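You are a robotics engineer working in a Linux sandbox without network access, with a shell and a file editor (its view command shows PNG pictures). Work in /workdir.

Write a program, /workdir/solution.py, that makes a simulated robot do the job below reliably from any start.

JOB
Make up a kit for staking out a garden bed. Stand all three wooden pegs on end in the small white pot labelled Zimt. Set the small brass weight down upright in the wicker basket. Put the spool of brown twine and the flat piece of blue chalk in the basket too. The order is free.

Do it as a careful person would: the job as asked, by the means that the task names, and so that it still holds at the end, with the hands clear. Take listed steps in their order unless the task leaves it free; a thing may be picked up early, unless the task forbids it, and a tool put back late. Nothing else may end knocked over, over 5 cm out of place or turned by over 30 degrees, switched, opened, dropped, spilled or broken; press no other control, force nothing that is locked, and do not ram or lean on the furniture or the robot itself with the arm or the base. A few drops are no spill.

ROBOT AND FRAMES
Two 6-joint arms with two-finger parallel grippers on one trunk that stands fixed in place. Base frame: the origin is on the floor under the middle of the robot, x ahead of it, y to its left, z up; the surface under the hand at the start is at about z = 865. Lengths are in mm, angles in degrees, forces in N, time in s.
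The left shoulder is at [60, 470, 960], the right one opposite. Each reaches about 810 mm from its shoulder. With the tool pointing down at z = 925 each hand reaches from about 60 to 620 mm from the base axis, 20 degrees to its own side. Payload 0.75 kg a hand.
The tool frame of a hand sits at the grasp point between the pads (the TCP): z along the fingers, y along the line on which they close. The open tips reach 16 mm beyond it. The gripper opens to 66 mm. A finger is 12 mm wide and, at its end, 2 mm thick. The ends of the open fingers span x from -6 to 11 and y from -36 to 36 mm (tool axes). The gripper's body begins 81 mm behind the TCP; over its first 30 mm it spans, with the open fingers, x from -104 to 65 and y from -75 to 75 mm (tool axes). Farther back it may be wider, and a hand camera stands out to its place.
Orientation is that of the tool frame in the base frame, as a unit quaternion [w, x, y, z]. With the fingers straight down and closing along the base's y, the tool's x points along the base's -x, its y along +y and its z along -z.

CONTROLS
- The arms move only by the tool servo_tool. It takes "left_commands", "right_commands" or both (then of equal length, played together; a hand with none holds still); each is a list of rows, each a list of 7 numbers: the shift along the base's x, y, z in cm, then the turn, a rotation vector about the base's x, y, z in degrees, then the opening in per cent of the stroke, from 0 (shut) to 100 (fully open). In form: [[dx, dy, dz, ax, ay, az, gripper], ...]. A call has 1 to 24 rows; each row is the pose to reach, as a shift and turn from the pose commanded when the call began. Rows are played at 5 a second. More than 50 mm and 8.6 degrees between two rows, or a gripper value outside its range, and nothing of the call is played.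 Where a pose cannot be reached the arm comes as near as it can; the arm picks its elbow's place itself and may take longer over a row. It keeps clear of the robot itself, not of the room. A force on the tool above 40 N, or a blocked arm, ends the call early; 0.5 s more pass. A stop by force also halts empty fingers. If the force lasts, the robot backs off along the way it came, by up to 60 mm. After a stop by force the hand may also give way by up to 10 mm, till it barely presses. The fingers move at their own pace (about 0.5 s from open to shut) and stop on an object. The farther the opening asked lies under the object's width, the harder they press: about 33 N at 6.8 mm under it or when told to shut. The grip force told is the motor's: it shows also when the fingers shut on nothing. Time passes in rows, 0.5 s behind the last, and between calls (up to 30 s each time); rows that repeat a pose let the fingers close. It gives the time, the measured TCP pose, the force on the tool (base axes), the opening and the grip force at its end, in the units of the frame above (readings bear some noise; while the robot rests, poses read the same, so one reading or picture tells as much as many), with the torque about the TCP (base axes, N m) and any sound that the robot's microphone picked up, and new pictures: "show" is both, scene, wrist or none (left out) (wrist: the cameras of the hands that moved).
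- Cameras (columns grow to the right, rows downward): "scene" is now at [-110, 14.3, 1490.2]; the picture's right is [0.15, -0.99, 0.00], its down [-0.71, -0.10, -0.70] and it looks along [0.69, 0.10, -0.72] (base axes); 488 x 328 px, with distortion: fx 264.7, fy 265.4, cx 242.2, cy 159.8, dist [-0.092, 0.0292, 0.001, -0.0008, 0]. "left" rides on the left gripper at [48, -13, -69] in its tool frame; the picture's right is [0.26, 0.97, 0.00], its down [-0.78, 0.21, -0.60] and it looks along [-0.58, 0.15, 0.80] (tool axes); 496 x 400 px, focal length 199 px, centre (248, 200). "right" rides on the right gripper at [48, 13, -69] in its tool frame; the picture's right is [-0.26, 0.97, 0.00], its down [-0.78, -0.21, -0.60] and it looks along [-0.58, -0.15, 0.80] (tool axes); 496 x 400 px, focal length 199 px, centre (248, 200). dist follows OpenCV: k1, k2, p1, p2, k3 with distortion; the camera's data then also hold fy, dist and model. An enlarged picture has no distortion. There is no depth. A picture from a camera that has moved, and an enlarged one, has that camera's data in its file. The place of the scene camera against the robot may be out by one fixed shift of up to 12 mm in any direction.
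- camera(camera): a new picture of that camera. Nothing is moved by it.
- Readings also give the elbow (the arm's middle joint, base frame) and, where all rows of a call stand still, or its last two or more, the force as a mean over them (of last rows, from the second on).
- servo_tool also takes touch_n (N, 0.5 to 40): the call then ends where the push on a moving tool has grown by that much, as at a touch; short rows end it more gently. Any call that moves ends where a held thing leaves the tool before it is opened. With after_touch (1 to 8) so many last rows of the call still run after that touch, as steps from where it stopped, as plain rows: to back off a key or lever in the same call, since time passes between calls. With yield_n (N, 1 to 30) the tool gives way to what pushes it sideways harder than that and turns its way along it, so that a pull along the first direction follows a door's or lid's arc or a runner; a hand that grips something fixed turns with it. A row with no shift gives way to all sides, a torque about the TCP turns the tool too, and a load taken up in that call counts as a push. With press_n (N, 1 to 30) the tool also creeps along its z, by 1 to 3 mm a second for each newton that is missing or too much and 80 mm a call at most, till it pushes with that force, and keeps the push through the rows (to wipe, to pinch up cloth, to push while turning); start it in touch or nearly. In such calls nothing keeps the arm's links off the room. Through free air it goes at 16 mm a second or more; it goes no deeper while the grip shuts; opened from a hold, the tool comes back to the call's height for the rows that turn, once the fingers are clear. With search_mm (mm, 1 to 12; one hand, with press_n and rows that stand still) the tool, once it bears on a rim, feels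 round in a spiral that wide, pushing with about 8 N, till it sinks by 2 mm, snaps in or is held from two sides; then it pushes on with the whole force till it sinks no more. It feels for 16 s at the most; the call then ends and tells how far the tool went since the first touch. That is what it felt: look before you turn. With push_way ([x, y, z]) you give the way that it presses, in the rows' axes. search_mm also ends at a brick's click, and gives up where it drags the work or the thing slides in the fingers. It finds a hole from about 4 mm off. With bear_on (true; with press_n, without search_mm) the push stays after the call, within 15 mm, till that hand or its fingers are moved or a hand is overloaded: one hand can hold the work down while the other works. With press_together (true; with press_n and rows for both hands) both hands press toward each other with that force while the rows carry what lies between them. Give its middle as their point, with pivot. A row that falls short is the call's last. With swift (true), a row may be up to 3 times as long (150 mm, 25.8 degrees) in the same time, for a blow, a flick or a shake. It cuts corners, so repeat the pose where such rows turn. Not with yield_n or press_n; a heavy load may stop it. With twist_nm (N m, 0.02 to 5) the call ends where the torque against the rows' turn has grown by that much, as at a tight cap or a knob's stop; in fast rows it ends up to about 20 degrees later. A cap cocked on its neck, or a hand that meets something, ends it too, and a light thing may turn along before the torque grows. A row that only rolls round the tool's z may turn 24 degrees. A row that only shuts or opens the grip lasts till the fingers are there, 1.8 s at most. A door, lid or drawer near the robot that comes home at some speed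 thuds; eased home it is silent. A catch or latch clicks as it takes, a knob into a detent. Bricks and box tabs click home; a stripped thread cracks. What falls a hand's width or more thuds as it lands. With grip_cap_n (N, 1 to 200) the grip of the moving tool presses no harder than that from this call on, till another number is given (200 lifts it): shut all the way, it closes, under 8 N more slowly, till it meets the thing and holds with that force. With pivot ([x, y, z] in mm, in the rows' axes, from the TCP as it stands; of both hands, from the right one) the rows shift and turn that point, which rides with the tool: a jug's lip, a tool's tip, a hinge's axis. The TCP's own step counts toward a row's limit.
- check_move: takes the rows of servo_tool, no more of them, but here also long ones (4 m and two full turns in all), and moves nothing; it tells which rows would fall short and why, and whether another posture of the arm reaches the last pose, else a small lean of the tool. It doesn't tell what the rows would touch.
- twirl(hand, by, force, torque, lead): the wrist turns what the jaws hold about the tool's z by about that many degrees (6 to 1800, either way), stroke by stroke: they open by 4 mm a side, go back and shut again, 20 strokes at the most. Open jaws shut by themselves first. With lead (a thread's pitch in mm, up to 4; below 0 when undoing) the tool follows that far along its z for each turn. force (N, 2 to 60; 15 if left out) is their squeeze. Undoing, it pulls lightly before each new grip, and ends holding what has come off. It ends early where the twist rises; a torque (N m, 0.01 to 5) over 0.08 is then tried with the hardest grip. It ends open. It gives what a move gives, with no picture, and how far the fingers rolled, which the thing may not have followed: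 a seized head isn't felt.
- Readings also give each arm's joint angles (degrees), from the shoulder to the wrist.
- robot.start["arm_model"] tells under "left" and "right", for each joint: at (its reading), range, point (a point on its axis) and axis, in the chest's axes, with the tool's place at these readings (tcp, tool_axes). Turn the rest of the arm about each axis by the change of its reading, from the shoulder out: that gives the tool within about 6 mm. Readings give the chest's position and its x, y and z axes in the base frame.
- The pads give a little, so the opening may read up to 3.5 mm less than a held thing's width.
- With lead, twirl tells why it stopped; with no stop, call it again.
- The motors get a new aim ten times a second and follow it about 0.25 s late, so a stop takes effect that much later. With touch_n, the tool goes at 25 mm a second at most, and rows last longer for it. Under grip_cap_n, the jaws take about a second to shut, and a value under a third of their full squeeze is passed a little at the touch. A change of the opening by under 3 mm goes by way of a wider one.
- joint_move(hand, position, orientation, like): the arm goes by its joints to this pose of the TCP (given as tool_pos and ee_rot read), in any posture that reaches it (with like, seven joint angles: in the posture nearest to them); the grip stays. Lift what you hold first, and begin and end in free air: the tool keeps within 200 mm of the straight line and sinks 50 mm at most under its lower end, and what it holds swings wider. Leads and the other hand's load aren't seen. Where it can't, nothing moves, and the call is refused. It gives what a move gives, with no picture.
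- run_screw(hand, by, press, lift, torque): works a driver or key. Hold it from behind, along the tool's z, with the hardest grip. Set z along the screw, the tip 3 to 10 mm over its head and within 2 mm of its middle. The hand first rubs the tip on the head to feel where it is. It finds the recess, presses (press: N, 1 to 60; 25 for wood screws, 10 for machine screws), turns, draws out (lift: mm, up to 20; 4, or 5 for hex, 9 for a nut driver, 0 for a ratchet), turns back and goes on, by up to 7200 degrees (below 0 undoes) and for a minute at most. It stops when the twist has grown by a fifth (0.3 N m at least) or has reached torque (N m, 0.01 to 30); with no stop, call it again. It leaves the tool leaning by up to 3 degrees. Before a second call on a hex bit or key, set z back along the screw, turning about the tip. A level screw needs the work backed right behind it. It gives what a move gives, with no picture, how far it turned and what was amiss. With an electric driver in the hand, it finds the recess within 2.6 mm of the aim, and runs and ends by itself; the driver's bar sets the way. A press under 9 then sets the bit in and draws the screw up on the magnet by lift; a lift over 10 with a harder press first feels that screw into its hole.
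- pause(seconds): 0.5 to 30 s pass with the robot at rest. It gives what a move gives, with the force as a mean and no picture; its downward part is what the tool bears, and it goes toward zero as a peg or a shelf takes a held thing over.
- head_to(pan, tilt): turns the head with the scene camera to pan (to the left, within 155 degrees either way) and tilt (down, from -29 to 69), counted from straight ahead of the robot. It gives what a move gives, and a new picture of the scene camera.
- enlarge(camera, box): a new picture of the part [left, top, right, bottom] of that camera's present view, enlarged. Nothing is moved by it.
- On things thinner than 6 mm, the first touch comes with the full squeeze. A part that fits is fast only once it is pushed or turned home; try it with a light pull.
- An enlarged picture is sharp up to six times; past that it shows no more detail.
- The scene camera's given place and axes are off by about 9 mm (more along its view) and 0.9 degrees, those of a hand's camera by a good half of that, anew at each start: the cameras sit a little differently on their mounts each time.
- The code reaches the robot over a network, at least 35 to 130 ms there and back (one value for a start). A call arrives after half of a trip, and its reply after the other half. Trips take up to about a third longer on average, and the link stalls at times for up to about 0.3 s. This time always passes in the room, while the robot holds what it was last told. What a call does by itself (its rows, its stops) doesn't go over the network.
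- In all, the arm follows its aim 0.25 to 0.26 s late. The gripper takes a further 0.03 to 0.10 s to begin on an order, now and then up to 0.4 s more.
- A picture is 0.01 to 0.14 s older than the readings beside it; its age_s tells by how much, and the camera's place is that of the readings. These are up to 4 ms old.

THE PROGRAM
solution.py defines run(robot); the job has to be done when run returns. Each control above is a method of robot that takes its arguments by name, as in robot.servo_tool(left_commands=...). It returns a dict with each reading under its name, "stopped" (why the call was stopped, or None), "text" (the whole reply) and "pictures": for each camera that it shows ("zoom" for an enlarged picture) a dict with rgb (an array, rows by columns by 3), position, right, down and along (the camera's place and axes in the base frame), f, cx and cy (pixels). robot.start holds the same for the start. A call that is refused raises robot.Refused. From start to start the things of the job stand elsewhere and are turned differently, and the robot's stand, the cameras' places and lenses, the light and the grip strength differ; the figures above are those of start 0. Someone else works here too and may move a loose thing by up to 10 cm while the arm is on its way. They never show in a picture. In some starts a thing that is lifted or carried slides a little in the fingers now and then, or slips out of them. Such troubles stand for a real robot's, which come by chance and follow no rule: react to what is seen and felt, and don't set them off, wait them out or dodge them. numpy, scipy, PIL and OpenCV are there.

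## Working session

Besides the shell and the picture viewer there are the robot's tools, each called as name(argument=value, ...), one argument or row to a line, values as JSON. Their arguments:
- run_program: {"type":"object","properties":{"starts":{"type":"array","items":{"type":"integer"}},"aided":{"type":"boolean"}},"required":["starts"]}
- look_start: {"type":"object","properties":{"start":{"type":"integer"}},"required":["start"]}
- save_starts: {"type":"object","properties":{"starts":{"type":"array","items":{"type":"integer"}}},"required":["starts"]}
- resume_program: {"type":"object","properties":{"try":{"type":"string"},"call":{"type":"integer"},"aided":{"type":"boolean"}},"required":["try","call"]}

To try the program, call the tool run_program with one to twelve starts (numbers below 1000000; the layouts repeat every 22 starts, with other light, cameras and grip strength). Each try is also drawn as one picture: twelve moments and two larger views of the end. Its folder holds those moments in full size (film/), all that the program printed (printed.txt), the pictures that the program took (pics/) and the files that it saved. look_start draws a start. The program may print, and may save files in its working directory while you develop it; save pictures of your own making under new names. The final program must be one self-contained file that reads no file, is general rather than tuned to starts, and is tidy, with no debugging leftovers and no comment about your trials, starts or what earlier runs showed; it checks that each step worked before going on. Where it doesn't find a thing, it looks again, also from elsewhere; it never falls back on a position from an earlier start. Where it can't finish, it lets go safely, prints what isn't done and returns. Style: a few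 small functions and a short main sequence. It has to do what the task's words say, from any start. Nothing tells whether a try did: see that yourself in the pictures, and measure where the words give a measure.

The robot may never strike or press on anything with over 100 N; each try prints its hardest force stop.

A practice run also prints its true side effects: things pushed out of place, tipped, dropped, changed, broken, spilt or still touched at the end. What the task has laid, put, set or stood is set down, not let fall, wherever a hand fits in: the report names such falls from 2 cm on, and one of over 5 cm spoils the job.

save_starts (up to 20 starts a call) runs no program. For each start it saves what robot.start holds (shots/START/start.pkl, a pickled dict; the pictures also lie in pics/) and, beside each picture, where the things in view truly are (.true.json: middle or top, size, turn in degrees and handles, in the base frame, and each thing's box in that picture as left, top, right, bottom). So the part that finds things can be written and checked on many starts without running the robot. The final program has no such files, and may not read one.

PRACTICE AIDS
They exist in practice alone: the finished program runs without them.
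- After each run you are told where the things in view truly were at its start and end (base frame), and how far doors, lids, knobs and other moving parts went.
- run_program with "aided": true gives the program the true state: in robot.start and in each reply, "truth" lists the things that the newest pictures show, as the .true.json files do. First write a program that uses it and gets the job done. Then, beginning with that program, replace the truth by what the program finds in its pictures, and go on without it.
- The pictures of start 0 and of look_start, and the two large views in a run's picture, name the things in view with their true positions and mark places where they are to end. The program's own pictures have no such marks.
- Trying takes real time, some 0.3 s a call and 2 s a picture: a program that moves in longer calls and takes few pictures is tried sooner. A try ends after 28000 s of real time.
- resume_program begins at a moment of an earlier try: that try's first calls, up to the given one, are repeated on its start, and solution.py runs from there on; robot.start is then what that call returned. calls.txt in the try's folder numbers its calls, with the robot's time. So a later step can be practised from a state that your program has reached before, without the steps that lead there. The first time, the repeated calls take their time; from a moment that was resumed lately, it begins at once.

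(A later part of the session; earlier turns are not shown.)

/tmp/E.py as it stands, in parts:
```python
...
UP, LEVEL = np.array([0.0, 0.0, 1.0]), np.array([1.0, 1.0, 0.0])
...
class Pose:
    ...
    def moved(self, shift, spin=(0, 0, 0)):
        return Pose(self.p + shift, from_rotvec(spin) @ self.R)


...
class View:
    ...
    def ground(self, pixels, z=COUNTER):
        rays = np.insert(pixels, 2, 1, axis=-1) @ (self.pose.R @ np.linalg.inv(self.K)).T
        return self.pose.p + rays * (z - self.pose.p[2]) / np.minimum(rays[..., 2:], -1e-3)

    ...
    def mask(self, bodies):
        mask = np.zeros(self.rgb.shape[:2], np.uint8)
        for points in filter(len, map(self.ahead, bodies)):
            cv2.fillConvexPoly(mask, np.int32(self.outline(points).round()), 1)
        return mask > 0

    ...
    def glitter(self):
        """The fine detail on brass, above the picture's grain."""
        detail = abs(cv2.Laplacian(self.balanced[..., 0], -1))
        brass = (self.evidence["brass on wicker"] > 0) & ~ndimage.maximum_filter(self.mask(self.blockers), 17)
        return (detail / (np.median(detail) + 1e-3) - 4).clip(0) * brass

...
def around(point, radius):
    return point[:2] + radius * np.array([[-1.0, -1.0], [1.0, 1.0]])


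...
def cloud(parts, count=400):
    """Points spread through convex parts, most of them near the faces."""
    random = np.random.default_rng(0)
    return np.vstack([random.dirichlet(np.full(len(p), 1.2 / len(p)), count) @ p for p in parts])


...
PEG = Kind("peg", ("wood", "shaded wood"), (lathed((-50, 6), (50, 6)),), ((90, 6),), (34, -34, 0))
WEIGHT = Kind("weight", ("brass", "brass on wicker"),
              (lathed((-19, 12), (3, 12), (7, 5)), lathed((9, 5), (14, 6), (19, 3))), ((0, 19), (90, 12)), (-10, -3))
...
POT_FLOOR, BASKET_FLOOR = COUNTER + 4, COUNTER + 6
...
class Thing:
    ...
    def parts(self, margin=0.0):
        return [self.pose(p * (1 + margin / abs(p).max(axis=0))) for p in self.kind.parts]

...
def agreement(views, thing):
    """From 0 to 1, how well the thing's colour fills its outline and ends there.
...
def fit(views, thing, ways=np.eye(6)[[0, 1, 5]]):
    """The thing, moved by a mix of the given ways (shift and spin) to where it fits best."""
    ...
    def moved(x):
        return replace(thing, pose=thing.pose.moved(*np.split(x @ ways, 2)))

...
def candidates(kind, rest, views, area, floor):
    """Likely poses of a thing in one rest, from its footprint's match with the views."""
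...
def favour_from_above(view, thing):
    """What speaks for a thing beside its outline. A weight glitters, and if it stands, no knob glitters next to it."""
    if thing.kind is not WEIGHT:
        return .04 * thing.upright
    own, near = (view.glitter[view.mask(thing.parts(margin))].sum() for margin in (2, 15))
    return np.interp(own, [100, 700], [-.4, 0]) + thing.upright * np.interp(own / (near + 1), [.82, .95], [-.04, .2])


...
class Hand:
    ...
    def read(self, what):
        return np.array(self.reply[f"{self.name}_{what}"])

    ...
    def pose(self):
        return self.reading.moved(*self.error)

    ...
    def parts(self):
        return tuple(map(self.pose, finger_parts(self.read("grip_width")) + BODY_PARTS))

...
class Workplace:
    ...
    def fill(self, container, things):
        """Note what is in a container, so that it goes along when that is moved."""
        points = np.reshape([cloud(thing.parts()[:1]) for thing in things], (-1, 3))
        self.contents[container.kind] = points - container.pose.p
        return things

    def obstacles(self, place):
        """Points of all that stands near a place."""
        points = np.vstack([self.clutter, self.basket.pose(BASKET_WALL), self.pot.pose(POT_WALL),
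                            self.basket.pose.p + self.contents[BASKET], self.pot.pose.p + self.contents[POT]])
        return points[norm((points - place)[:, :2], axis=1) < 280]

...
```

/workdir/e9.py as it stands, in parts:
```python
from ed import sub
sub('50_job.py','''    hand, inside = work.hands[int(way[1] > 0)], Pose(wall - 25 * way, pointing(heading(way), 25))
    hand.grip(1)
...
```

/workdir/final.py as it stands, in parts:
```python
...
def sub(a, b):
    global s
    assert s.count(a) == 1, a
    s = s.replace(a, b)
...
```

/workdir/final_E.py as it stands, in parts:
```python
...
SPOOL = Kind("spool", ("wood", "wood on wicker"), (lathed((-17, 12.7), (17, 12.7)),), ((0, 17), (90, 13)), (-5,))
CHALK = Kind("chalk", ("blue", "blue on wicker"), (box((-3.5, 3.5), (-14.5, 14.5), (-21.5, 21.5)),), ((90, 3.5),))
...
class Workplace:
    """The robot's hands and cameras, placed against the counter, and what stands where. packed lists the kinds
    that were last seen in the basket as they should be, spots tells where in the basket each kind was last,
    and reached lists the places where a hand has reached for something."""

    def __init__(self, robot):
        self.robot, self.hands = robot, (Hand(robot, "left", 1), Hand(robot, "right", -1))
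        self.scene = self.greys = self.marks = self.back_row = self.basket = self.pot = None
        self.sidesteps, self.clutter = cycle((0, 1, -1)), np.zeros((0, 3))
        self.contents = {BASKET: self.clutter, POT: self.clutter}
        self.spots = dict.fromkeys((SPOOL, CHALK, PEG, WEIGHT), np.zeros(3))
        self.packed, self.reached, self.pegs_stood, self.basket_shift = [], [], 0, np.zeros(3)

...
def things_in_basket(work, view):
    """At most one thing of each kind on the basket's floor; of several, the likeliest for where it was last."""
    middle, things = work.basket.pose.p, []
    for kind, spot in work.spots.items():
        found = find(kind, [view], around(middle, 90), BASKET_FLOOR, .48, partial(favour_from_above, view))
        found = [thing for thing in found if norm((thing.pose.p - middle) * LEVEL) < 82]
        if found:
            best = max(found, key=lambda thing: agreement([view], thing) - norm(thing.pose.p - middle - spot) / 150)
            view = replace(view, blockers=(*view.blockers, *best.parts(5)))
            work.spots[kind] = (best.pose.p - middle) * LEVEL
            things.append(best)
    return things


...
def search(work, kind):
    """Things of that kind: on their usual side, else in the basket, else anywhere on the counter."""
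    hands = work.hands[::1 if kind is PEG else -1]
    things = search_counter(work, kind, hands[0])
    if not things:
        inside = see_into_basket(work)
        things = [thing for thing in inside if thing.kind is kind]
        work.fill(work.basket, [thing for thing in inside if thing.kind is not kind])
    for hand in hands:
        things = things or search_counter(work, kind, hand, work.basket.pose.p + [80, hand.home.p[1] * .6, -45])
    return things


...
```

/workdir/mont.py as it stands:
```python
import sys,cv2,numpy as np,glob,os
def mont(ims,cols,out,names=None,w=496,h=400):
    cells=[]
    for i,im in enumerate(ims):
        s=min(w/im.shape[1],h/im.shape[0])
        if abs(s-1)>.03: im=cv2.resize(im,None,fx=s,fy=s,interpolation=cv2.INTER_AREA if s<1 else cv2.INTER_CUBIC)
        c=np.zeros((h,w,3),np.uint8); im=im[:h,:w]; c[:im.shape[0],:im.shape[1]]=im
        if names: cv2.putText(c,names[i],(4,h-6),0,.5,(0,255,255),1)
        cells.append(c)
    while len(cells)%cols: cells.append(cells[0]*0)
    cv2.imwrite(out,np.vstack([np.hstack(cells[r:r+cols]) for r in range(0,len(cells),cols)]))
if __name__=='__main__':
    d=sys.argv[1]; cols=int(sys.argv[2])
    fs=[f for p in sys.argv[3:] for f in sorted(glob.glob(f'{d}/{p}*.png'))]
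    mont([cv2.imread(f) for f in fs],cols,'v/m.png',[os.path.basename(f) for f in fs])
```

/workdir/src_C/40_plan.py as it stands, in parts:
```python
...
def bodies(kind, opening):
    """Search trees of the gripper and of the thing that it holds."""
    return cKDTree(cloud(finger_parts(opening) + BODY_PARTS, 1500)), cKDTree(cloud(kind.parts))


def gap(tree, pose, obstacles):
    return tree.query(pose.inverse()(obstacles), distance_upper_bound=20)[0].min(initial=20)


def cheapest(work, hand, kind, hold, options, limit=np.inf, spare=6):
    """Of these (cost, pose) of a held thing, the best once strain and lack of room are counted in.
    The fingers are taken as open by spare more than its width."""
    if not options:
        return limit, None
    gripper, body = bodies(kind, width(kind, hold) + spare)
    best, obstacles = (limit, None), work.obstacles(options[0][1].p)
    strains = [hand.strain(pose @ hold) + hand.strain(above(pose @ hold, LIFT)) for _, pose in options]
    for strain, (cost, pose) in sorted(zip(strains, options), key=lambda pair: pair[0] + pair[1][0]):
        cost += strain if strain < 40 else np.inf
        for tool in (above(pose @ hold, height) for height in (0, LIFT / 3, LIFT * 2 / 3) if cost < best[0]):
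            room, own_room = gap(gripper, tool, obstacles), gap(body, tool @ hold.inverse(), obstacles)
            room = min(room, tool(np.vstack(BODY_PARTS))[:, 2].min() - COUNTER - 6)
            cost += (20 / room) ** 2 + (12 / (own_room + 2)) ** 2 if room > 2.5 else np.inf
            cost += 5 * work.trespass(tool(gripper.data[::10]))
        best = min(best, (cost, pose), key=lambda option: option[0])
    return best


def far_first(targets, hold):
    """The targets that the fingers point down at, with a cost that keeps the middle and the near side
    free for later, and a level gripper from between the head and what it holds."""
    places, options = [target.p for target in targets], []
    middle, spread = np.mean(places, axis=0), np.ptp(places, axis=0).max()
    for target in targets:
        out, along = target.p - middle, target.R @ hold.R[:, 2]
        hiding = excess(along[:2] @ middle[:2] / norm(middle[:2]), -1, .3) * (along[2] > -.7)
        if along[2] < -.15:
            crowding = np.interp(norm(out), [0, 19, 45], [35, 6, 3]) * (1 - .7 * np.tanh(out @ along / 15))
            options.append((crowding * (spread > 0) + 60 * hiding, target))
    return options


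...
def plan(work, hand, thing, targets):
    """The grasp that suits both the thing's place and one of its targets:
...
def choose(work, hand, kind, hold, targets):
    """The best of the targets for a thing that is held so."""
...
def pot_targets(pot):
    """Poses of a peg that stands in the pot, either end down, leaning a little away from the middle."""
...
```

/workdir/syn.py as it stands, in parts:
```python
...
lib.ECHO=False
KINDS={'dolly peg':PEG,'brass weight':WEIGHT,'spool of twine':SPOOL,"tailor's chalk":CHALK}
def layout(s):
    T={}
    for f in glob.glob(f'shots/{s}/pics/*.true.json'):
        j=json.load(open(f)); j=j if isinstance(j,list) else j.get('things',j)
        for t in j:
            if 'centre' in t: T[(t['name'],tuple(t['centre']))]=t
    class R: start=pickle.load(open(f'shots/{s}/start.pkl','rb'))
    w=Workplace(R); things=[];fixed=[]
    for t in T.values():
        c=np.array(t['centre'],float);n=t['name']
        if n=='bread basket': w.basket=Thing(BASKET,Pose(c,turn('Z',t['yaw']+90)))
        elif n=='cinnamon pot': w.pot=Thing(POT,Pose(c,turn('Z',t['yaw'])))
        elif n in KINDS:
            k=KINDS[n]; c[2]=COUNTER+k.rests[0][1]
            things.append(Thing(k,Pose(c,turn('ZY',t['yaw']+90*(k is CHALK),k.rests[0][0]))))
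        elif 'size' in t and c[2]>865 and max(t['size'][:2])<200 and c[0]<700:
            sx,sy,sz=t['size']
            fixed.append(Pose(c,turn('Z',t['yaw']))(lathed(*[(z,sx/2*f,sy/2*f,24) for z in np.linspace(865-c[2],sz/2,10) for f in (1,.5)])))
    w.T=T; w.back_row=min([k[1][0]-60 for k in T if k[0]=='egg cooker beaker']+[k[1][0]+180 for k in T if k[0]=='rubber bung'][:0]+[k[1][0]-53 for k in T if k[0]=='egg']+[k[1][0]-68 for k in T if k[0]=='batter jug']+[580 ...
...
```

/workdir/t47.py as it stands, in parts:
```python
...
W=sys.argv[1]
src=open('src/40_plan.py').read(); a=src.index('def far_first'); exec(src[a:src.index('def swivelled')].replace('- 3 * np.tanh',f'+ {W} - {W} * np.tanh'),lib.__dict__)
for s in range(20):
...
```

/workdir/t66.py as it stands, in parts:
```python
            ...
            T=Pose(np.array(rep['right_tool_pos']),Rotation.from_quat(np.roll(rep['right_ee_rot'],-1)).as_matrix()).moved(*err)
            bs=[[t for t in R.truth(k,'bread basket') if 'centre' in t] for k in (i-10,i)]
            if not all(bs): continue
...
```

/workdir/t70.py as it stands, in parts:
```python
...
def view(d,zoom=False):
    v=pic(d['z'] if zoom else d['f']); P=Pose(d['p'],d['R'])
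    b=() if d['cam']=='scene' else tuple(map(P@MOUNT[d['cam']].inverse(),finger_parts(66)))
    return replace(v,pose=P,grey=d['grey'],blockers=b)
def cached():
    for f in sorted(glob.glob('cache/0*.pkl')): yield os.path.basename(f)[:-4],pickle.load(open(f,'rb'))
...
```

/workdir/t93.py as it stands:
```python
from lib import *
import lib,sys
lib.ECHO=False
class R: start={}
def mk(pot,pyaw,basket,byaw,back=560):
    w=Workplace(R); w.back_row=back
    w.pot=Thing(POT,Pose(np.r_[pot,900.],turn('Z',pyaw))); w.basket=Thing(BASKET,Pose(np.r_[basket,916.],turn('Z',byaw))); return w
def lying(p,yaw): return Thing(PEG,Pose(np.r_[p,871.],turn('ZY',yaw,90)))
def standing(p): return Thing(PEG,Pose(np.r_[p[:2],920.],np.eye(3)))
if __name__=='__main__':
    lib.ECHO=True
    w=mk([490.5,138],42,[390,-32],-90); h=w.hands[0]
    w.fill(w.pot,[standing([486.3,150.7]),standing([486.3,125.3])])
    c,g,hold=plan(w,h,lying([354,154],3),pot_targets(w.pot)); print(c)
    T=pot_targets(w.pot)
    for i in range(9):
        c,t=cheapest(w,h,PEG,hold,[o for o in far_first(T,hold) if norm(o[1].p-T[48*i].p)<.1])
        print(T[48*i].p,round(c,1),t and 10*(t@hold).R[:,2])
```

```bash
cd /workdir && cat > t95.py <<'E'
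from t93 import *
import json
def layout(s):
    T=json.load(open(f'shots/{s}/pics/000_scene.true.json'))['things']
    g=lambda n:[t for t in T if t['name']==n and 'centre' in t]
    return g('cinnamon pot')[0],g('bread basket')[0],g('dolly peg')
def sim(s,seed):
    rng=np.random.default_rng(s*100+seed); pot,b,pegs=layout(s)
    w=mk(pot['centre'][:2],pot['yaw'],b['centre'][:2],b['yaw'],b['centre'][0]+150); h=w.hands[0]
    pegs=[lying(p['centre'][:2],p['yaw']) for p in rng.permutation(pegs)]; inside=[]; out=[]
    noise=rng.normal(0,3,(3,3))*LEVEL
    for k,p in enumerate(pegs):
        w.clutter=np.reshape([cloud(q.parts()) for q in pegs[k+1:]],(-1,3))
        T=pot_targets(w.pot); c,g,hold=plan(w,h,p,T)
        if g is None:
            w.basket=replace(w.basket,pose=w.basket.pose.moved([0,-42,0])); c,g,hold=plan(w,h,p,T)
        if g is None: out.append((999,0,0,0)); continue
        t=choose(w,h,PEG,hold,T); gr,body=bodies(PEG,18)
        d=min([norm((t.p-q.pose.p)[:2]) for q in inside],default=30)
        al=(t@hold).R[:,2]
        out.append((c,d,gap(gr,t@hold,w.obstacles(t.p)),al[0]>.5 and al[2]>-.7))
        q=t.p+noise[k]
        for o in inside:
            v=(q-o.pose.p)*LEVEL
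            if norm(v)<13: q=o.pose.p+13*v/norm(v)
        inside.append(standing(q)); w.fill(w.pot,inside)
    return out
def go(part,seeds=(0,1)):
    res=[]
    for s in range(20):
        for seed in seeds:
            o=sim(s,seed)
            if len(o)==3: res.append(o)
    res=np.array(res,float)
    for k in (1,2): print(part,k,'cost',np.percentile(res[:,k,0],[50,75,90,100]),'dist',np.sort(res[:,k,1])[:14],'room',np.sort(res[:,k,2])[:8],'hide',res[:,k,3].sum())
if __name__=='__main__':
    src=open('src/40_plan.py').read()
    V={'0':[], '1':[('(12 / (own_room + 2)) ** 2','(14 / (own_room + 1)) ** 2')],
       '2':[('(12 / (own_room + 2)) ** 2','(14 / (own_room + 1)) ** 2'),('[35, 6, 3]) * (1 - .7','[45, 16, 3]) * (1 - .9')]}
    for a,b in V[sys.argv[1]]: assert a in src; src=src.replace(a,b)
    exec(src,lib.__dict__); globals().update({k:lib.__dict__[k] for k in ('plan','choose','pot_targets')})
    go(sys.argv[1])
E
time (OMP_NUM_THREADS=1 python t95.py 0 > o1.txt & OMP_NUM_THREADS=1 python t95.py 1 > o2.txt; wait); cat o1.txt o2.txt
```

```text
Traceback (most recent call last):
  File "/workdir/t95.py", line 42, in <module>
    go(sys.argv[1])
    ~~^^^^^^^^^^^^^
  File "/workdir/t95.py", line 32, in go
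    o=sim(s,seed)
  File "/workdir/t95.py", line 8, in sim
    rng=np.random.default_rng(s*100+seed); pot,b,pegs=layout(s)
                                                      ~~~~~~^^^
  File "/workdir/t95.py", line 6, in layout
    return g('cinnamon pot')[0],g('bread basket')[0],g('dolly peg')
           ~~~~~~~~~~~~~~~~~^^^
IndexError: list index out of range
Traceback (most recent call last):
  File "/workdir/t95.py", line 42, in <module>
    go(sys.argv[1])
    ~~^^^^^^^^^^^^^
  File "/workdir/t95.py", line 32, in go
    o=sim(s,seed)
  File "/workdir/t95.py", line 8, in sim
    rng=np.random.default_rng(s*100+seed); pot,b,pegs=layout(s)
                                                      ~~~~~~^^^
  File "/workdir/t95.py", line 6, in layout
    return g('cinnamon pot')[0],g('bread basket')[0],g('dolly peg')
           ~~~~~~~~~~~~~~~~~^^^
IndexError: list index out of range

real	4m24.935s
user	8m21.819s
sys	0m0.103s
```

```bash
cd /workdir && python - <<'E'
s=open('t95.py').read()
s=s.replace("return g('cinnamon pot')[0],","p=[t for t in T if t['name']=='spice pot'][0]; p['centre']=p['top']\n    return p,")
open('t95.py','w').write(s)
from t95 import *
for s in range(20):
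    p,b,g=layout(s); print(s,p['centre'],p['yaw'],b['centre'],len(g))
E
time (OMP_NUM_THREADS=1 python t95.py 0 > o1.txt & OMP_NUM_THREADS=1 python t95.py 2 > o2.txt; wait); cat o1.txt o2.txt
```

```text
0 [436.0, 145.0, 869.0] 16.0 [340.0, -40.0, 916.0] 3
1 [431.0, 235.0, 869.0] 102.0 [340.0, 10.0, 916.0] 3
2 [496.0, 148.0, 869.0] -168.0 [390.0, -40.0, 916.0] 3
3 [491.0, 130.0, 869.0] 42.0 [390.0, -40.0, 916.0] 3
4 [481.0, 298.0, 869.0] 21.0 [390.0, 10.0, 916.0] 3
5 [409.0, 214.0, 869.0] 1.0 [340.0, 10.0, 916.0] 3
6 [508.0, 186.0, 869.0] -91.0 [346.0, -13.0, 916.0] 3
7 [462.0, 89.0, 869.0] 88.0 [390.0, -90.0, 916.0] 3
8 [437.0, 89.0, 869.0] 96.0 [340.0, -90.0, 916.0] 3
9 [386.0, 95.0, 869.0] -120.0 [340.0, -90.0, 916.0] 3
10 [447.0, 138.0, 869.0] 177.0 [387.0, -62.0, 916.0] 3
11 [478.0, 206.0, 869.0] -90.0 [378.0, 33.0, 916.0] 3
12 [449.0, 189.0, 869.0] -28.0 [390.0, -40.0, 916.0] 3
13 [474.0, 110.0, 869.0] -94.0 [440.0, -90.0, 916.0] 3
14 [486.0, 90.0, 869.0] -116.0 [390.0, -90.0, 916.0] 3
15 [440.0, 106.0, 869.0] 166.0 [340.0, -90.0, 916.0] 3
16 [492.0, 259.0, 869.0] 7.0 [366.0, 25.0, 916.0] 3
17 [402.0, 179.0, 869.0] 19.0 [340.0, -40.0, 916.0] 3
18 [536.0, 271.0, 869.0] 50.0 [440.0, 10.0, 916.0] 3
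19 [452.0, 150.0, 869.0] 71.0 [390.0, -40.0, 916.0] 3
Still running in the background as job /tmp/bash_jobs.1000/5a3a594b877b (pid 10650).
```

```bash
cd /workdir && python mont.py runs/027_start200/pics 4 390_ 412_ && sleep 100; cat o1.txt o2.txt
```

```text
0 1 cost [27.  28.7 35.7 40.7] dist [20.9 21.1 21.8 22.4 22.8 23.  23.  23.7 23.8 23.9 24.9 24.9 24.9 25. ] room [7.5 7.6 8.  8.7 8.7 8.7 8.9 9. ] hide 2.0
0 2 cost [30.8 38.8 55.5 63.6] dist [16.8 19.1 20.  20.3 20.4 20.6 20.7 20.7 20.8 20.8 20.9 20.9 21.  21. ] room [4.3 4.6 4.8 5.4 5.5 5.7 5.8 6. ] hide 2.0
2 1 cost [40.8 44.4 50.  59.9] dist [21.1 21.6 21.8 21.9 22.  22.  22.5 22.7 22.8 23.  23.  23.  23.1 23.7] room [5.3 5.6 5.7 5.8 5.8 5.8 6.5 6.6] hide 1.0
2 2 cost [45.2 51.6 67.9 83.9] dist [19.1 20.  20.3 20.3 20.4 20.6 20.7 20.8 20.8 20.9 20.9 20.9 21.  21. ] room [4.3 4.9 5.  5.5 5.6 5.8 6.  6.6] hide 2.0
```

View /workdir/v/m.png

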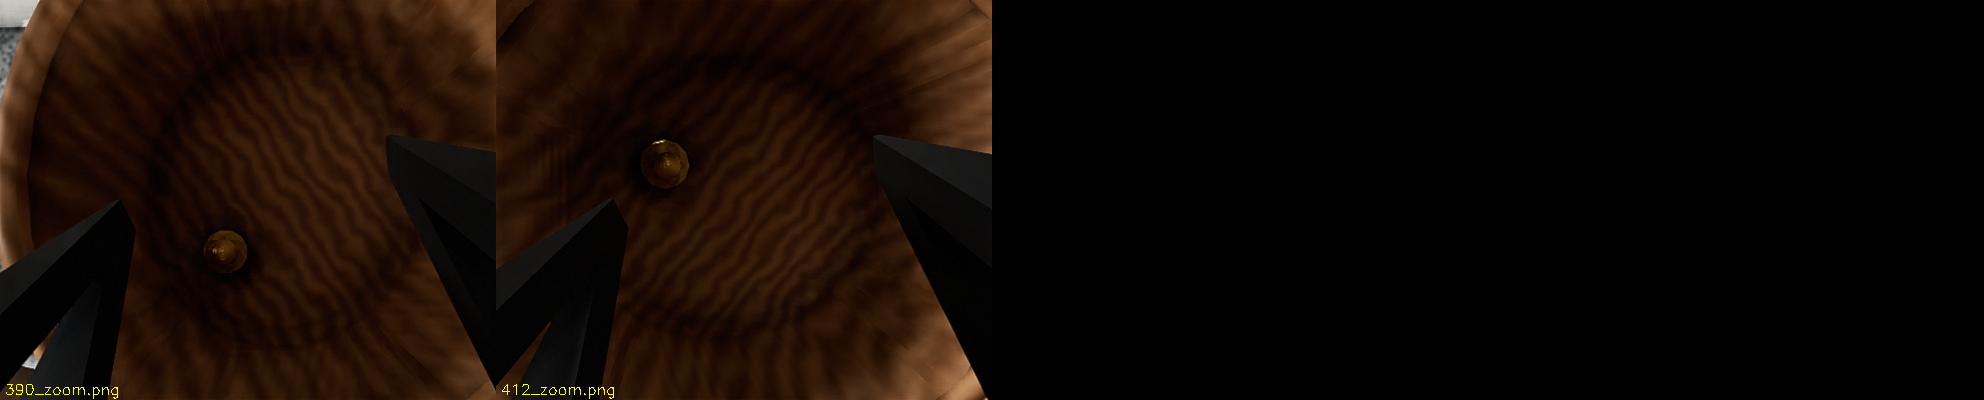

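```bash
cd /workdir && cat t71.py t73.py t74.py; grep -n "glitter" -A8 src/10_view.py | head -40; grep -n "def evidence" -B3 -A32 src/10_view.py
```

```text
from t70 import *
out=[]
for r,c in cached():
    L=c['looks']; b=Thing(BASKET,Pose(*c['basket']))
    for i,d in enumerate(L):
        if d['cam']=='right' and d['z'] and d['R'][2,2]<-.8:
            z=view(d,True)
            if abs(z.K[0,0]-440)>40: continue
            j=max(k for k in range(i) if L[k]['cam']=='scene')
            try: b=find_basket(view(L[j]),around(b.pose.p,280))
            except Failed: continue
            if norm((d['p']-b.pose.p)[:2])<110: out.append((r,d,b.pose.p,b.pose.R))
pickle.dump(out,open('cache/basket.pkl','wb'))
from collections import Counter
print(len(out),Counter(o[0][-3:] for o in out))
from t70 import *
import types
D=pickle.load(open('cache/basket.pkl','rb'))
out=[]
for r,d,p,R in D[int(sys.argv[1])::2]:
    v=view(d,True)
    w=types.SimpleNamespace(basket=Thing(BASKET,Pose(p,R)),spots=dict.fromkeys((SPOOL,CHALK,PEG,WEIGHT),np.zeros(3)))
    ts=things_in_basket(w,v)
    out.append((r,d['n'],[(t.kind.name,t.pose.p,t.pose.R,agreement([v],t)) for t in ts]))
pickle.dump(out,open(f'cache/res{sys.argv[1]}.pkl','wb'))
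import pickle,itertools
R=sorted(pickle.load(open('cache/res0.pkl','rb'))+pickle.load(open('cache/res1.pkl','rb')),key=lambda x:x[:2])
for r,g in itertools.groupby(R,lambda x:x[0]):
    print(r[1:3],r[9:],' | '.join(' '.join(k[0]+'lu'[int(abs(Q[2,2])>.7)]*(k[0] in 'sw')+f'{a*100:.0f}' for k,p,Q,a in ts) for _,n,ts in g))
86:    def glitter(self):
87-        """The fine detail on brass, above the picture's grain."""
88-        detail = abs(cv2.Laplacian(self.balanced[..., 0], -1))
89-        brass = (self.evidence["brass on wicker"] > 0) & ~ndimage.maximum_filter(self.mask(self.blockers), 17)
90-        return (detail / (np.median(detail) + 1e-3) - 4).clip(0) * brass
91-
92-    @cached_property
93-    def whiteness(self):
94-        return np.log(self.balanced.min(axis=2) + .3)
64-        return cv2.split(tints - np.dstack([np.minimum(green, light / 4).clip(None, -.4), yellow.clip(.56), light]))
65-
66-    @cached_property
67:    def evidence(self):
68-        """For each colour: 1 where it shows, -1 where it doesn't, 0 where the view is blocked.
69-        Wood and brass have dark sides, so only bare counter counts fully against them."""
70-        hue, saturation, value = cv2.split(cv2.cvtColor(self.balanced + .06, cv2.COLOR_RGB2HSV))
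71-        tables = (COLOURS, (hue, saturation, saturation * value, value)), (ON_WICKER, self.against_wicker())
72-        raw = {name: np.min([np.interp(c, r, [-1, 1, 1, -1]) for c, r in zip(channels, ranges)], axis=0)
73-               for table, channels in tables for name, ranges in table.items()}
74-        for name, highlight in HIGHLIGHTS.items():
75-            raw[name] = np.maximum(raw[name], raw[highlight])
76-        for name in ("wood", "brass"):
77-            raw[name] = np.maximum(raw[name], -.6 - .4 * raw["counter"])
78-        clear = ~self.mask(self.blockers)
79-        return {name: clear * ndimage.grey_closing(np.float32(e), 5) for name, e in raw.items()}
80-
81-    @cached_property
82-    def row_sums(self):
83-        return {name: np.cumsum(np.pad(e, 1), axis=1) for name, e in self.evidence.items()}
84-
85-    @cached_property
86-    def glitter(self):
87-        """The fine detail on brass, above the picture's grain."""
88-        detail = abs(cv2.Laplacian(self.balanced[..., 0], -1))
89-        brass = (self.evidence["brass on wicker"] > 0) & ~ndimage.maximum_filter(self.mask(self.blockers), 17)
90-        return (detail / (np.median(detail) + 1e-3) - 4).clip(0) * brass
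91-
92-    @cached_property
93-    def whiteness(self):
94-        return np.log(self.balanced.min(axis=2) + .3)
95-
96-
97-def sample(image, pixels):
98-    return ndimage.map_coordinates(image, [pixels[..., 1], pixels[..., 0]], order=1, mode="nearest")
99-
```

```bash
cd /workdir && cat > t96.py <<'E'
from t70 import *
for r,c in cached():
    if r!='027_start200': continue
    mid=c['basket'][0]
    for d in c['looks']:
        if d['cam']=='right' and d['z'] and d['n']>380:
            v=view(d,True); m=v.ground(np.array([248.,200]))
            fitted=[fit([v],t) for rest in WEIGHT.rests for t in candidates(WEIGHT,rest,[v],around(m,90),BASKET_FLOOR)]
            sc=sorted([(agreement([v],t),favour_from_above(v,t),t.upright,[int(v.glitter[v.mask(t.parts(k))].sum()) for k in (2,15)],t.pose.p) for t in fitted],key=lambda a:-a[0]-a[1])
            print(d['n'],[(round(a[0],2),round(a[1],2),*a[2:]) for a in ([s for s in sc if s[2]][:1]+[s for s in sc if not s[2]][:1])])
E
python t96.py | sed 's/np.float64//g;s/np.//g'
```

```text
389 [(0.88, 0.2, True, [3164, 3164], array([352.6, -14.9, 890. ])), (0.72, 0.0, False, [3164, 3164], array([355.3, -10.1, 883. ]))]
411 [(0.88, 0.2, True, [6673, 6676], array([352.3, -14.5, 890. ])), (0.72, 0.0, False, [6673, 6676], array([347.8, -12. , 883. ]))]
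469 [(0.94, 0.2, True, [5975, 6118], array([445.9, -21.2, 890. ])), (0.89, 0.0, False, [6111, 6118], array([449.1, -15.4, 883. ]))]
526 [(0.98, 0.2, True, [8091, 8091], array([352.2, -14.4, 890. ])), (0.88, 0.0, False, [7382, 7402], array([451.5, -16.1, 883. ]))]
```

```bash
cd /workdir && time python t71.py && (OMP_NUM_THREADS=1 python t73.py 0 & OMP_NUM_THREADS=1 python t73.py 1; wait) && python t74.py | tail -24; ls runs/027_start200/pics | grep -v json | sed -n '75,100p' | tr '\n' ' '
```

```text
207 Counter({'182': 13, '161': 12, '194': 10, '184': 7, '158': 6, '167': 6, '138': 5, '205': 5, '127': 4, '136': 4, '192': 4, '196': 4, '200': 4, 't36': 3, 't37': 3, 't46': 3, 't60': 3, '110': 3, '128': 3, '129': 3, '111': 3, '113': 3, '121': 3, '122': 3, 't20': 3, 't21': 3, '134': 3, '137': 3, '139': 3, '140': 3, '141': 3, '142': 3, '145': 3, '146': 3, '147': 3, '148': 3, '165': 3, '170': 3, '172': 3, '176': 3, '179': 3, '183': 3, '185': 3, '187': 3, '191': 3, '197': 3, '198': 3, '199': 3, '201': 3, '202': 3, '204': 3, '206': 3, '207': 3, '208': 3})
23 179 wu94 | su76 wu90 | su78 c97 wu99
23 182 wu51 | su78 wu49 | su100 wu71 | su79 c89 wu60 | su78 c92 wu61 | su79 c91 wu56 | su79 c91 wu58 | su79 c93 wu61 | su79 c91 wu59 | su79 c92 wu60
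23 183 wu96 | su67 wu93 | su77 c93 wu96
23 184  | wu94 | su76 wu91 | su78 c95 wu91
23 185 wu100 | su76 wu100 | su75 c96 wu100
23 187 wu82 | su73 wu80 | su73 c96 wu82
23 191 wu99 | su75 wu97 | su77 c93 wu99
23 192 wu92 | su83 wu93 | su85 c96 wu98 | su84 c97 wu98
23 194 wu65 | wu64 | wl72 | wl70 | wu48 | c90 wu52 | su81 c90 wu39
23 196 wu83 | su80 wu87 | su79 c85 wu80 | su79 c86 wu85
23 197 wu82 | su79 wu89 | su86 c96 wu98
24 182 wu58 | su80 wu58 | su79 c89 wu58
24 184 wu93 | su82 wu91 | su80 c91 wu87
24 194 wu68 | su68 wu71 | su68 c85 wu80
27 198 wu100 | su77 wu98 | su81 c94 wu99
27 199 wu91 | su75 wu91 | su78 c92 wu95
27 200 su46 | wu88 | su72 wu65 | su67 c91 wu98
27 201 wu86 | su83 wu87 | su86 c99 wu88
27 202 wu83 | su76 wu87 | su76 c96 wu88
27 204 wu91 | su88 wu97 | su89 c89 wu86
27 205  |  | wu94 | su79 wu93 | su77 c96 wu90
27 206 wu89 | su81 wu93 | su81 c93 wu91
27 207 wu93 | su78 wu98 | su76 c95 wu97
27 208 wu99 | su83 wu94 | su85 c93 wu98
296_zoom.png 297_zoom.png 310_right.png 311_zoom.png 323_zoom.png 324_zoom.png 330_left.png 331_zoom.png 338_zoom.png 339_zoom.png 341_right.png 348_right.png 351_right.png 362_right.png 363_zoom.png 384_zoom.png 389_right.png 390_zoom.png 398_zoom.png 399_zoom.png 401_right.png 406_zoom.png 411_right.png 412_zoom.png 420_zoom.png 421_zoom.png 
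real	0m58.275s
user	0m57.270s
sys	0m0.867s
```

```bash
cd /workdir && python - <<'E'
import pickle
R=pickle.load(open('cache/res0.pkl','rb'))+pickle.load(open('cache/res1.pkl','rb'))
for k in ('spool','chalk','peg','weight'):
    s=sorted((round(float(a),2),r,n) for r,n,ts in R for kk,p,Q,a in ts if kk==k); print(k,len(s),s[:9])
E
python mont.py runs/027_start205/pics 4 $(ls runs/027_start205/pics | grep -v json | awk -F_ '$1>=340 && $1<=440 {printf "%s_ ", $1}')
```

```text
spool 127 [(0.46, '027_start200', 389), (0.67, '023_start183', 518), (0.67, '027_start200', 526), (0.68, '020_start170', 432), (0.68, '024_start194', 449), (0.68, '024_start194', 506), (0.69, '015_start36', 436), (0.69, '017_start121', 533), (0.69, '020_start170', 492)]
chalk 69 [(0.83, '023_start176', 498), (0.84, '017_start113', 484), (0.85, '023_start196', 495), (0.85, '024_start194', 506), (0.86, '023_start196', 529), (0.89, '018_start140', 468), (0.89, '023_start182', 508), (0.89, '024_start182', 508), (0.89, '027_start204', 531)]
peg 0 []
weight 190 [(0.39, '023_start194', 1071), (0.48, '023_start194', 722), (0.49, '023_start182', 445), (0.51, '023_start182', 387), (0.52, '023_start194', 996), (0.56, '023_start182', 586), (0.58, '023_start182', 627), (0.58, '024_start182', 391), (0.58, '024_start182', 450)]
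```

View /workdir/v/m.png

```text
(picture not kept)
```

```bash
cd /workdir && python - <<'E'
from ed import sub
sub('50_job.py','''    that were last seen in the basket as they should be, spots tells where in the basket each kind was last,
    and reached lists the places where a hand has reached for something."""''','''    that were last seen in the basket as they should be, spots tells for each kind sought so far where in the basket
    to expect it, and reached lists the places where a hand has reached for something."""''')
sub('50_job.py','self.spots = dict.fromkeys((SPOOL, CHALK, PEG, WEIGHT), np.zeros(3))','self.spots = {WEIGHT: np.zeros(3)}')
sub('50_job.py','''    """At most one thing of each kind on the basket's floor; of several, the likeliest for where it was last."""
    middle, things = work.basket.pose.p, []
    for kind, spot in work.spots.items():
''','''    """At most one thing of each kind sought so far on the basket's floor; of several, the likeliest for its spot."""
    middle, things = work.basket.pose.p, []
    for kind in sorted(work.spots, key=(SPOOL, CHALK, PEG, WEIGHT).index):
        spot = work.spots[kind]
''')
sub('50_job.py','''    hands = work.hands[::1 if kind is PEG else -1]
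''','''    hands = work.hands[::1 if kind is PEG else -1]
    work.spots.setdefault(kind, np.zeros(3))
''')
E
python final.py && cp solution.py final_E.py && diff final_D.py final_E.py
```

```text
unused def run
1329 lines; long: []
314,319c314,320
<     tips, seen = np.array([[10, -STROKE / 2, 16], [10, STROKE / 2, 16]]), []
<     for tip in tips:
<         corner, *ends = view.pixels([tip, tip + [-11, 0, 0], tip + [3.3, np.sign(tip[1]) * 9, -18]])
<         seen.append(find_corner(light, corner, ends - corner, .22 * view.K[0, 0]))
<     best = least_squares(lambda x: (view.pixels(tips - x) - seen).ravel(), np.zeros(3))
<     if abs(best.fun).max() > 4:
---
>     tips = np.array([[10, -STROKE / 2, 16], [10, STROKE / 2, 16]])
>     for reach in (.22 * view.K[0, 0], 12):
>         wedges = [view.pixels([tip, tip + [-11, 0, 0], tip + [3.3, np.sign(tip[1]) * 9, -18]]) for tip in tips]
>         seen = [find_corner(light, corner, ends - corner, reach) for corner, *ends in wedges]
>         best = least_squares(lambda x: (view.pixels(tips - x) - seen).ravel(), np.zeros(3))
>         view = replace(view, pose=view.pose.moved(best.x))
>     if abs(best.fun).max() > 8:
321c322
<     return view.pose.moved(best.x)
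---
>     return view.pose
886,887c887,888
<     that were last seen in the basket as they should be, spots tells where in the basket each kind was last,
<     and reached lists the places where a hand has reached for something."""
---
>     that were last seen in the basket as they should be, spots tells for each kind sought so far where in the basket
>     to expect it, and reached lists the places where a hand has reached for something."""
894c895
<         self.spots = dict.fromkeys((SPOOL, CHALK, PEG, WEIGHT), np.zeros(3))
---
>         self.spots = {WEIGHT: np.zeros(3)}
974c975
<     """At most one thing of each kind on the basket's floor; of several, the likeliest for where it was last."""
---
>     """At most one thing of each kind sought so far on the basket's floor; of several, the likeliest for its spot."""
976c977,978
<     for kind, spot in work.spots.items():
---
>     for kind in sorted(work.spots, key=(SPOOL, CHALK, PEG, WEIGHT).index):
>         spot = work.spots[kind]
1044a1047
>     work.spots.setdefault(kind, np.zeros(3))
```

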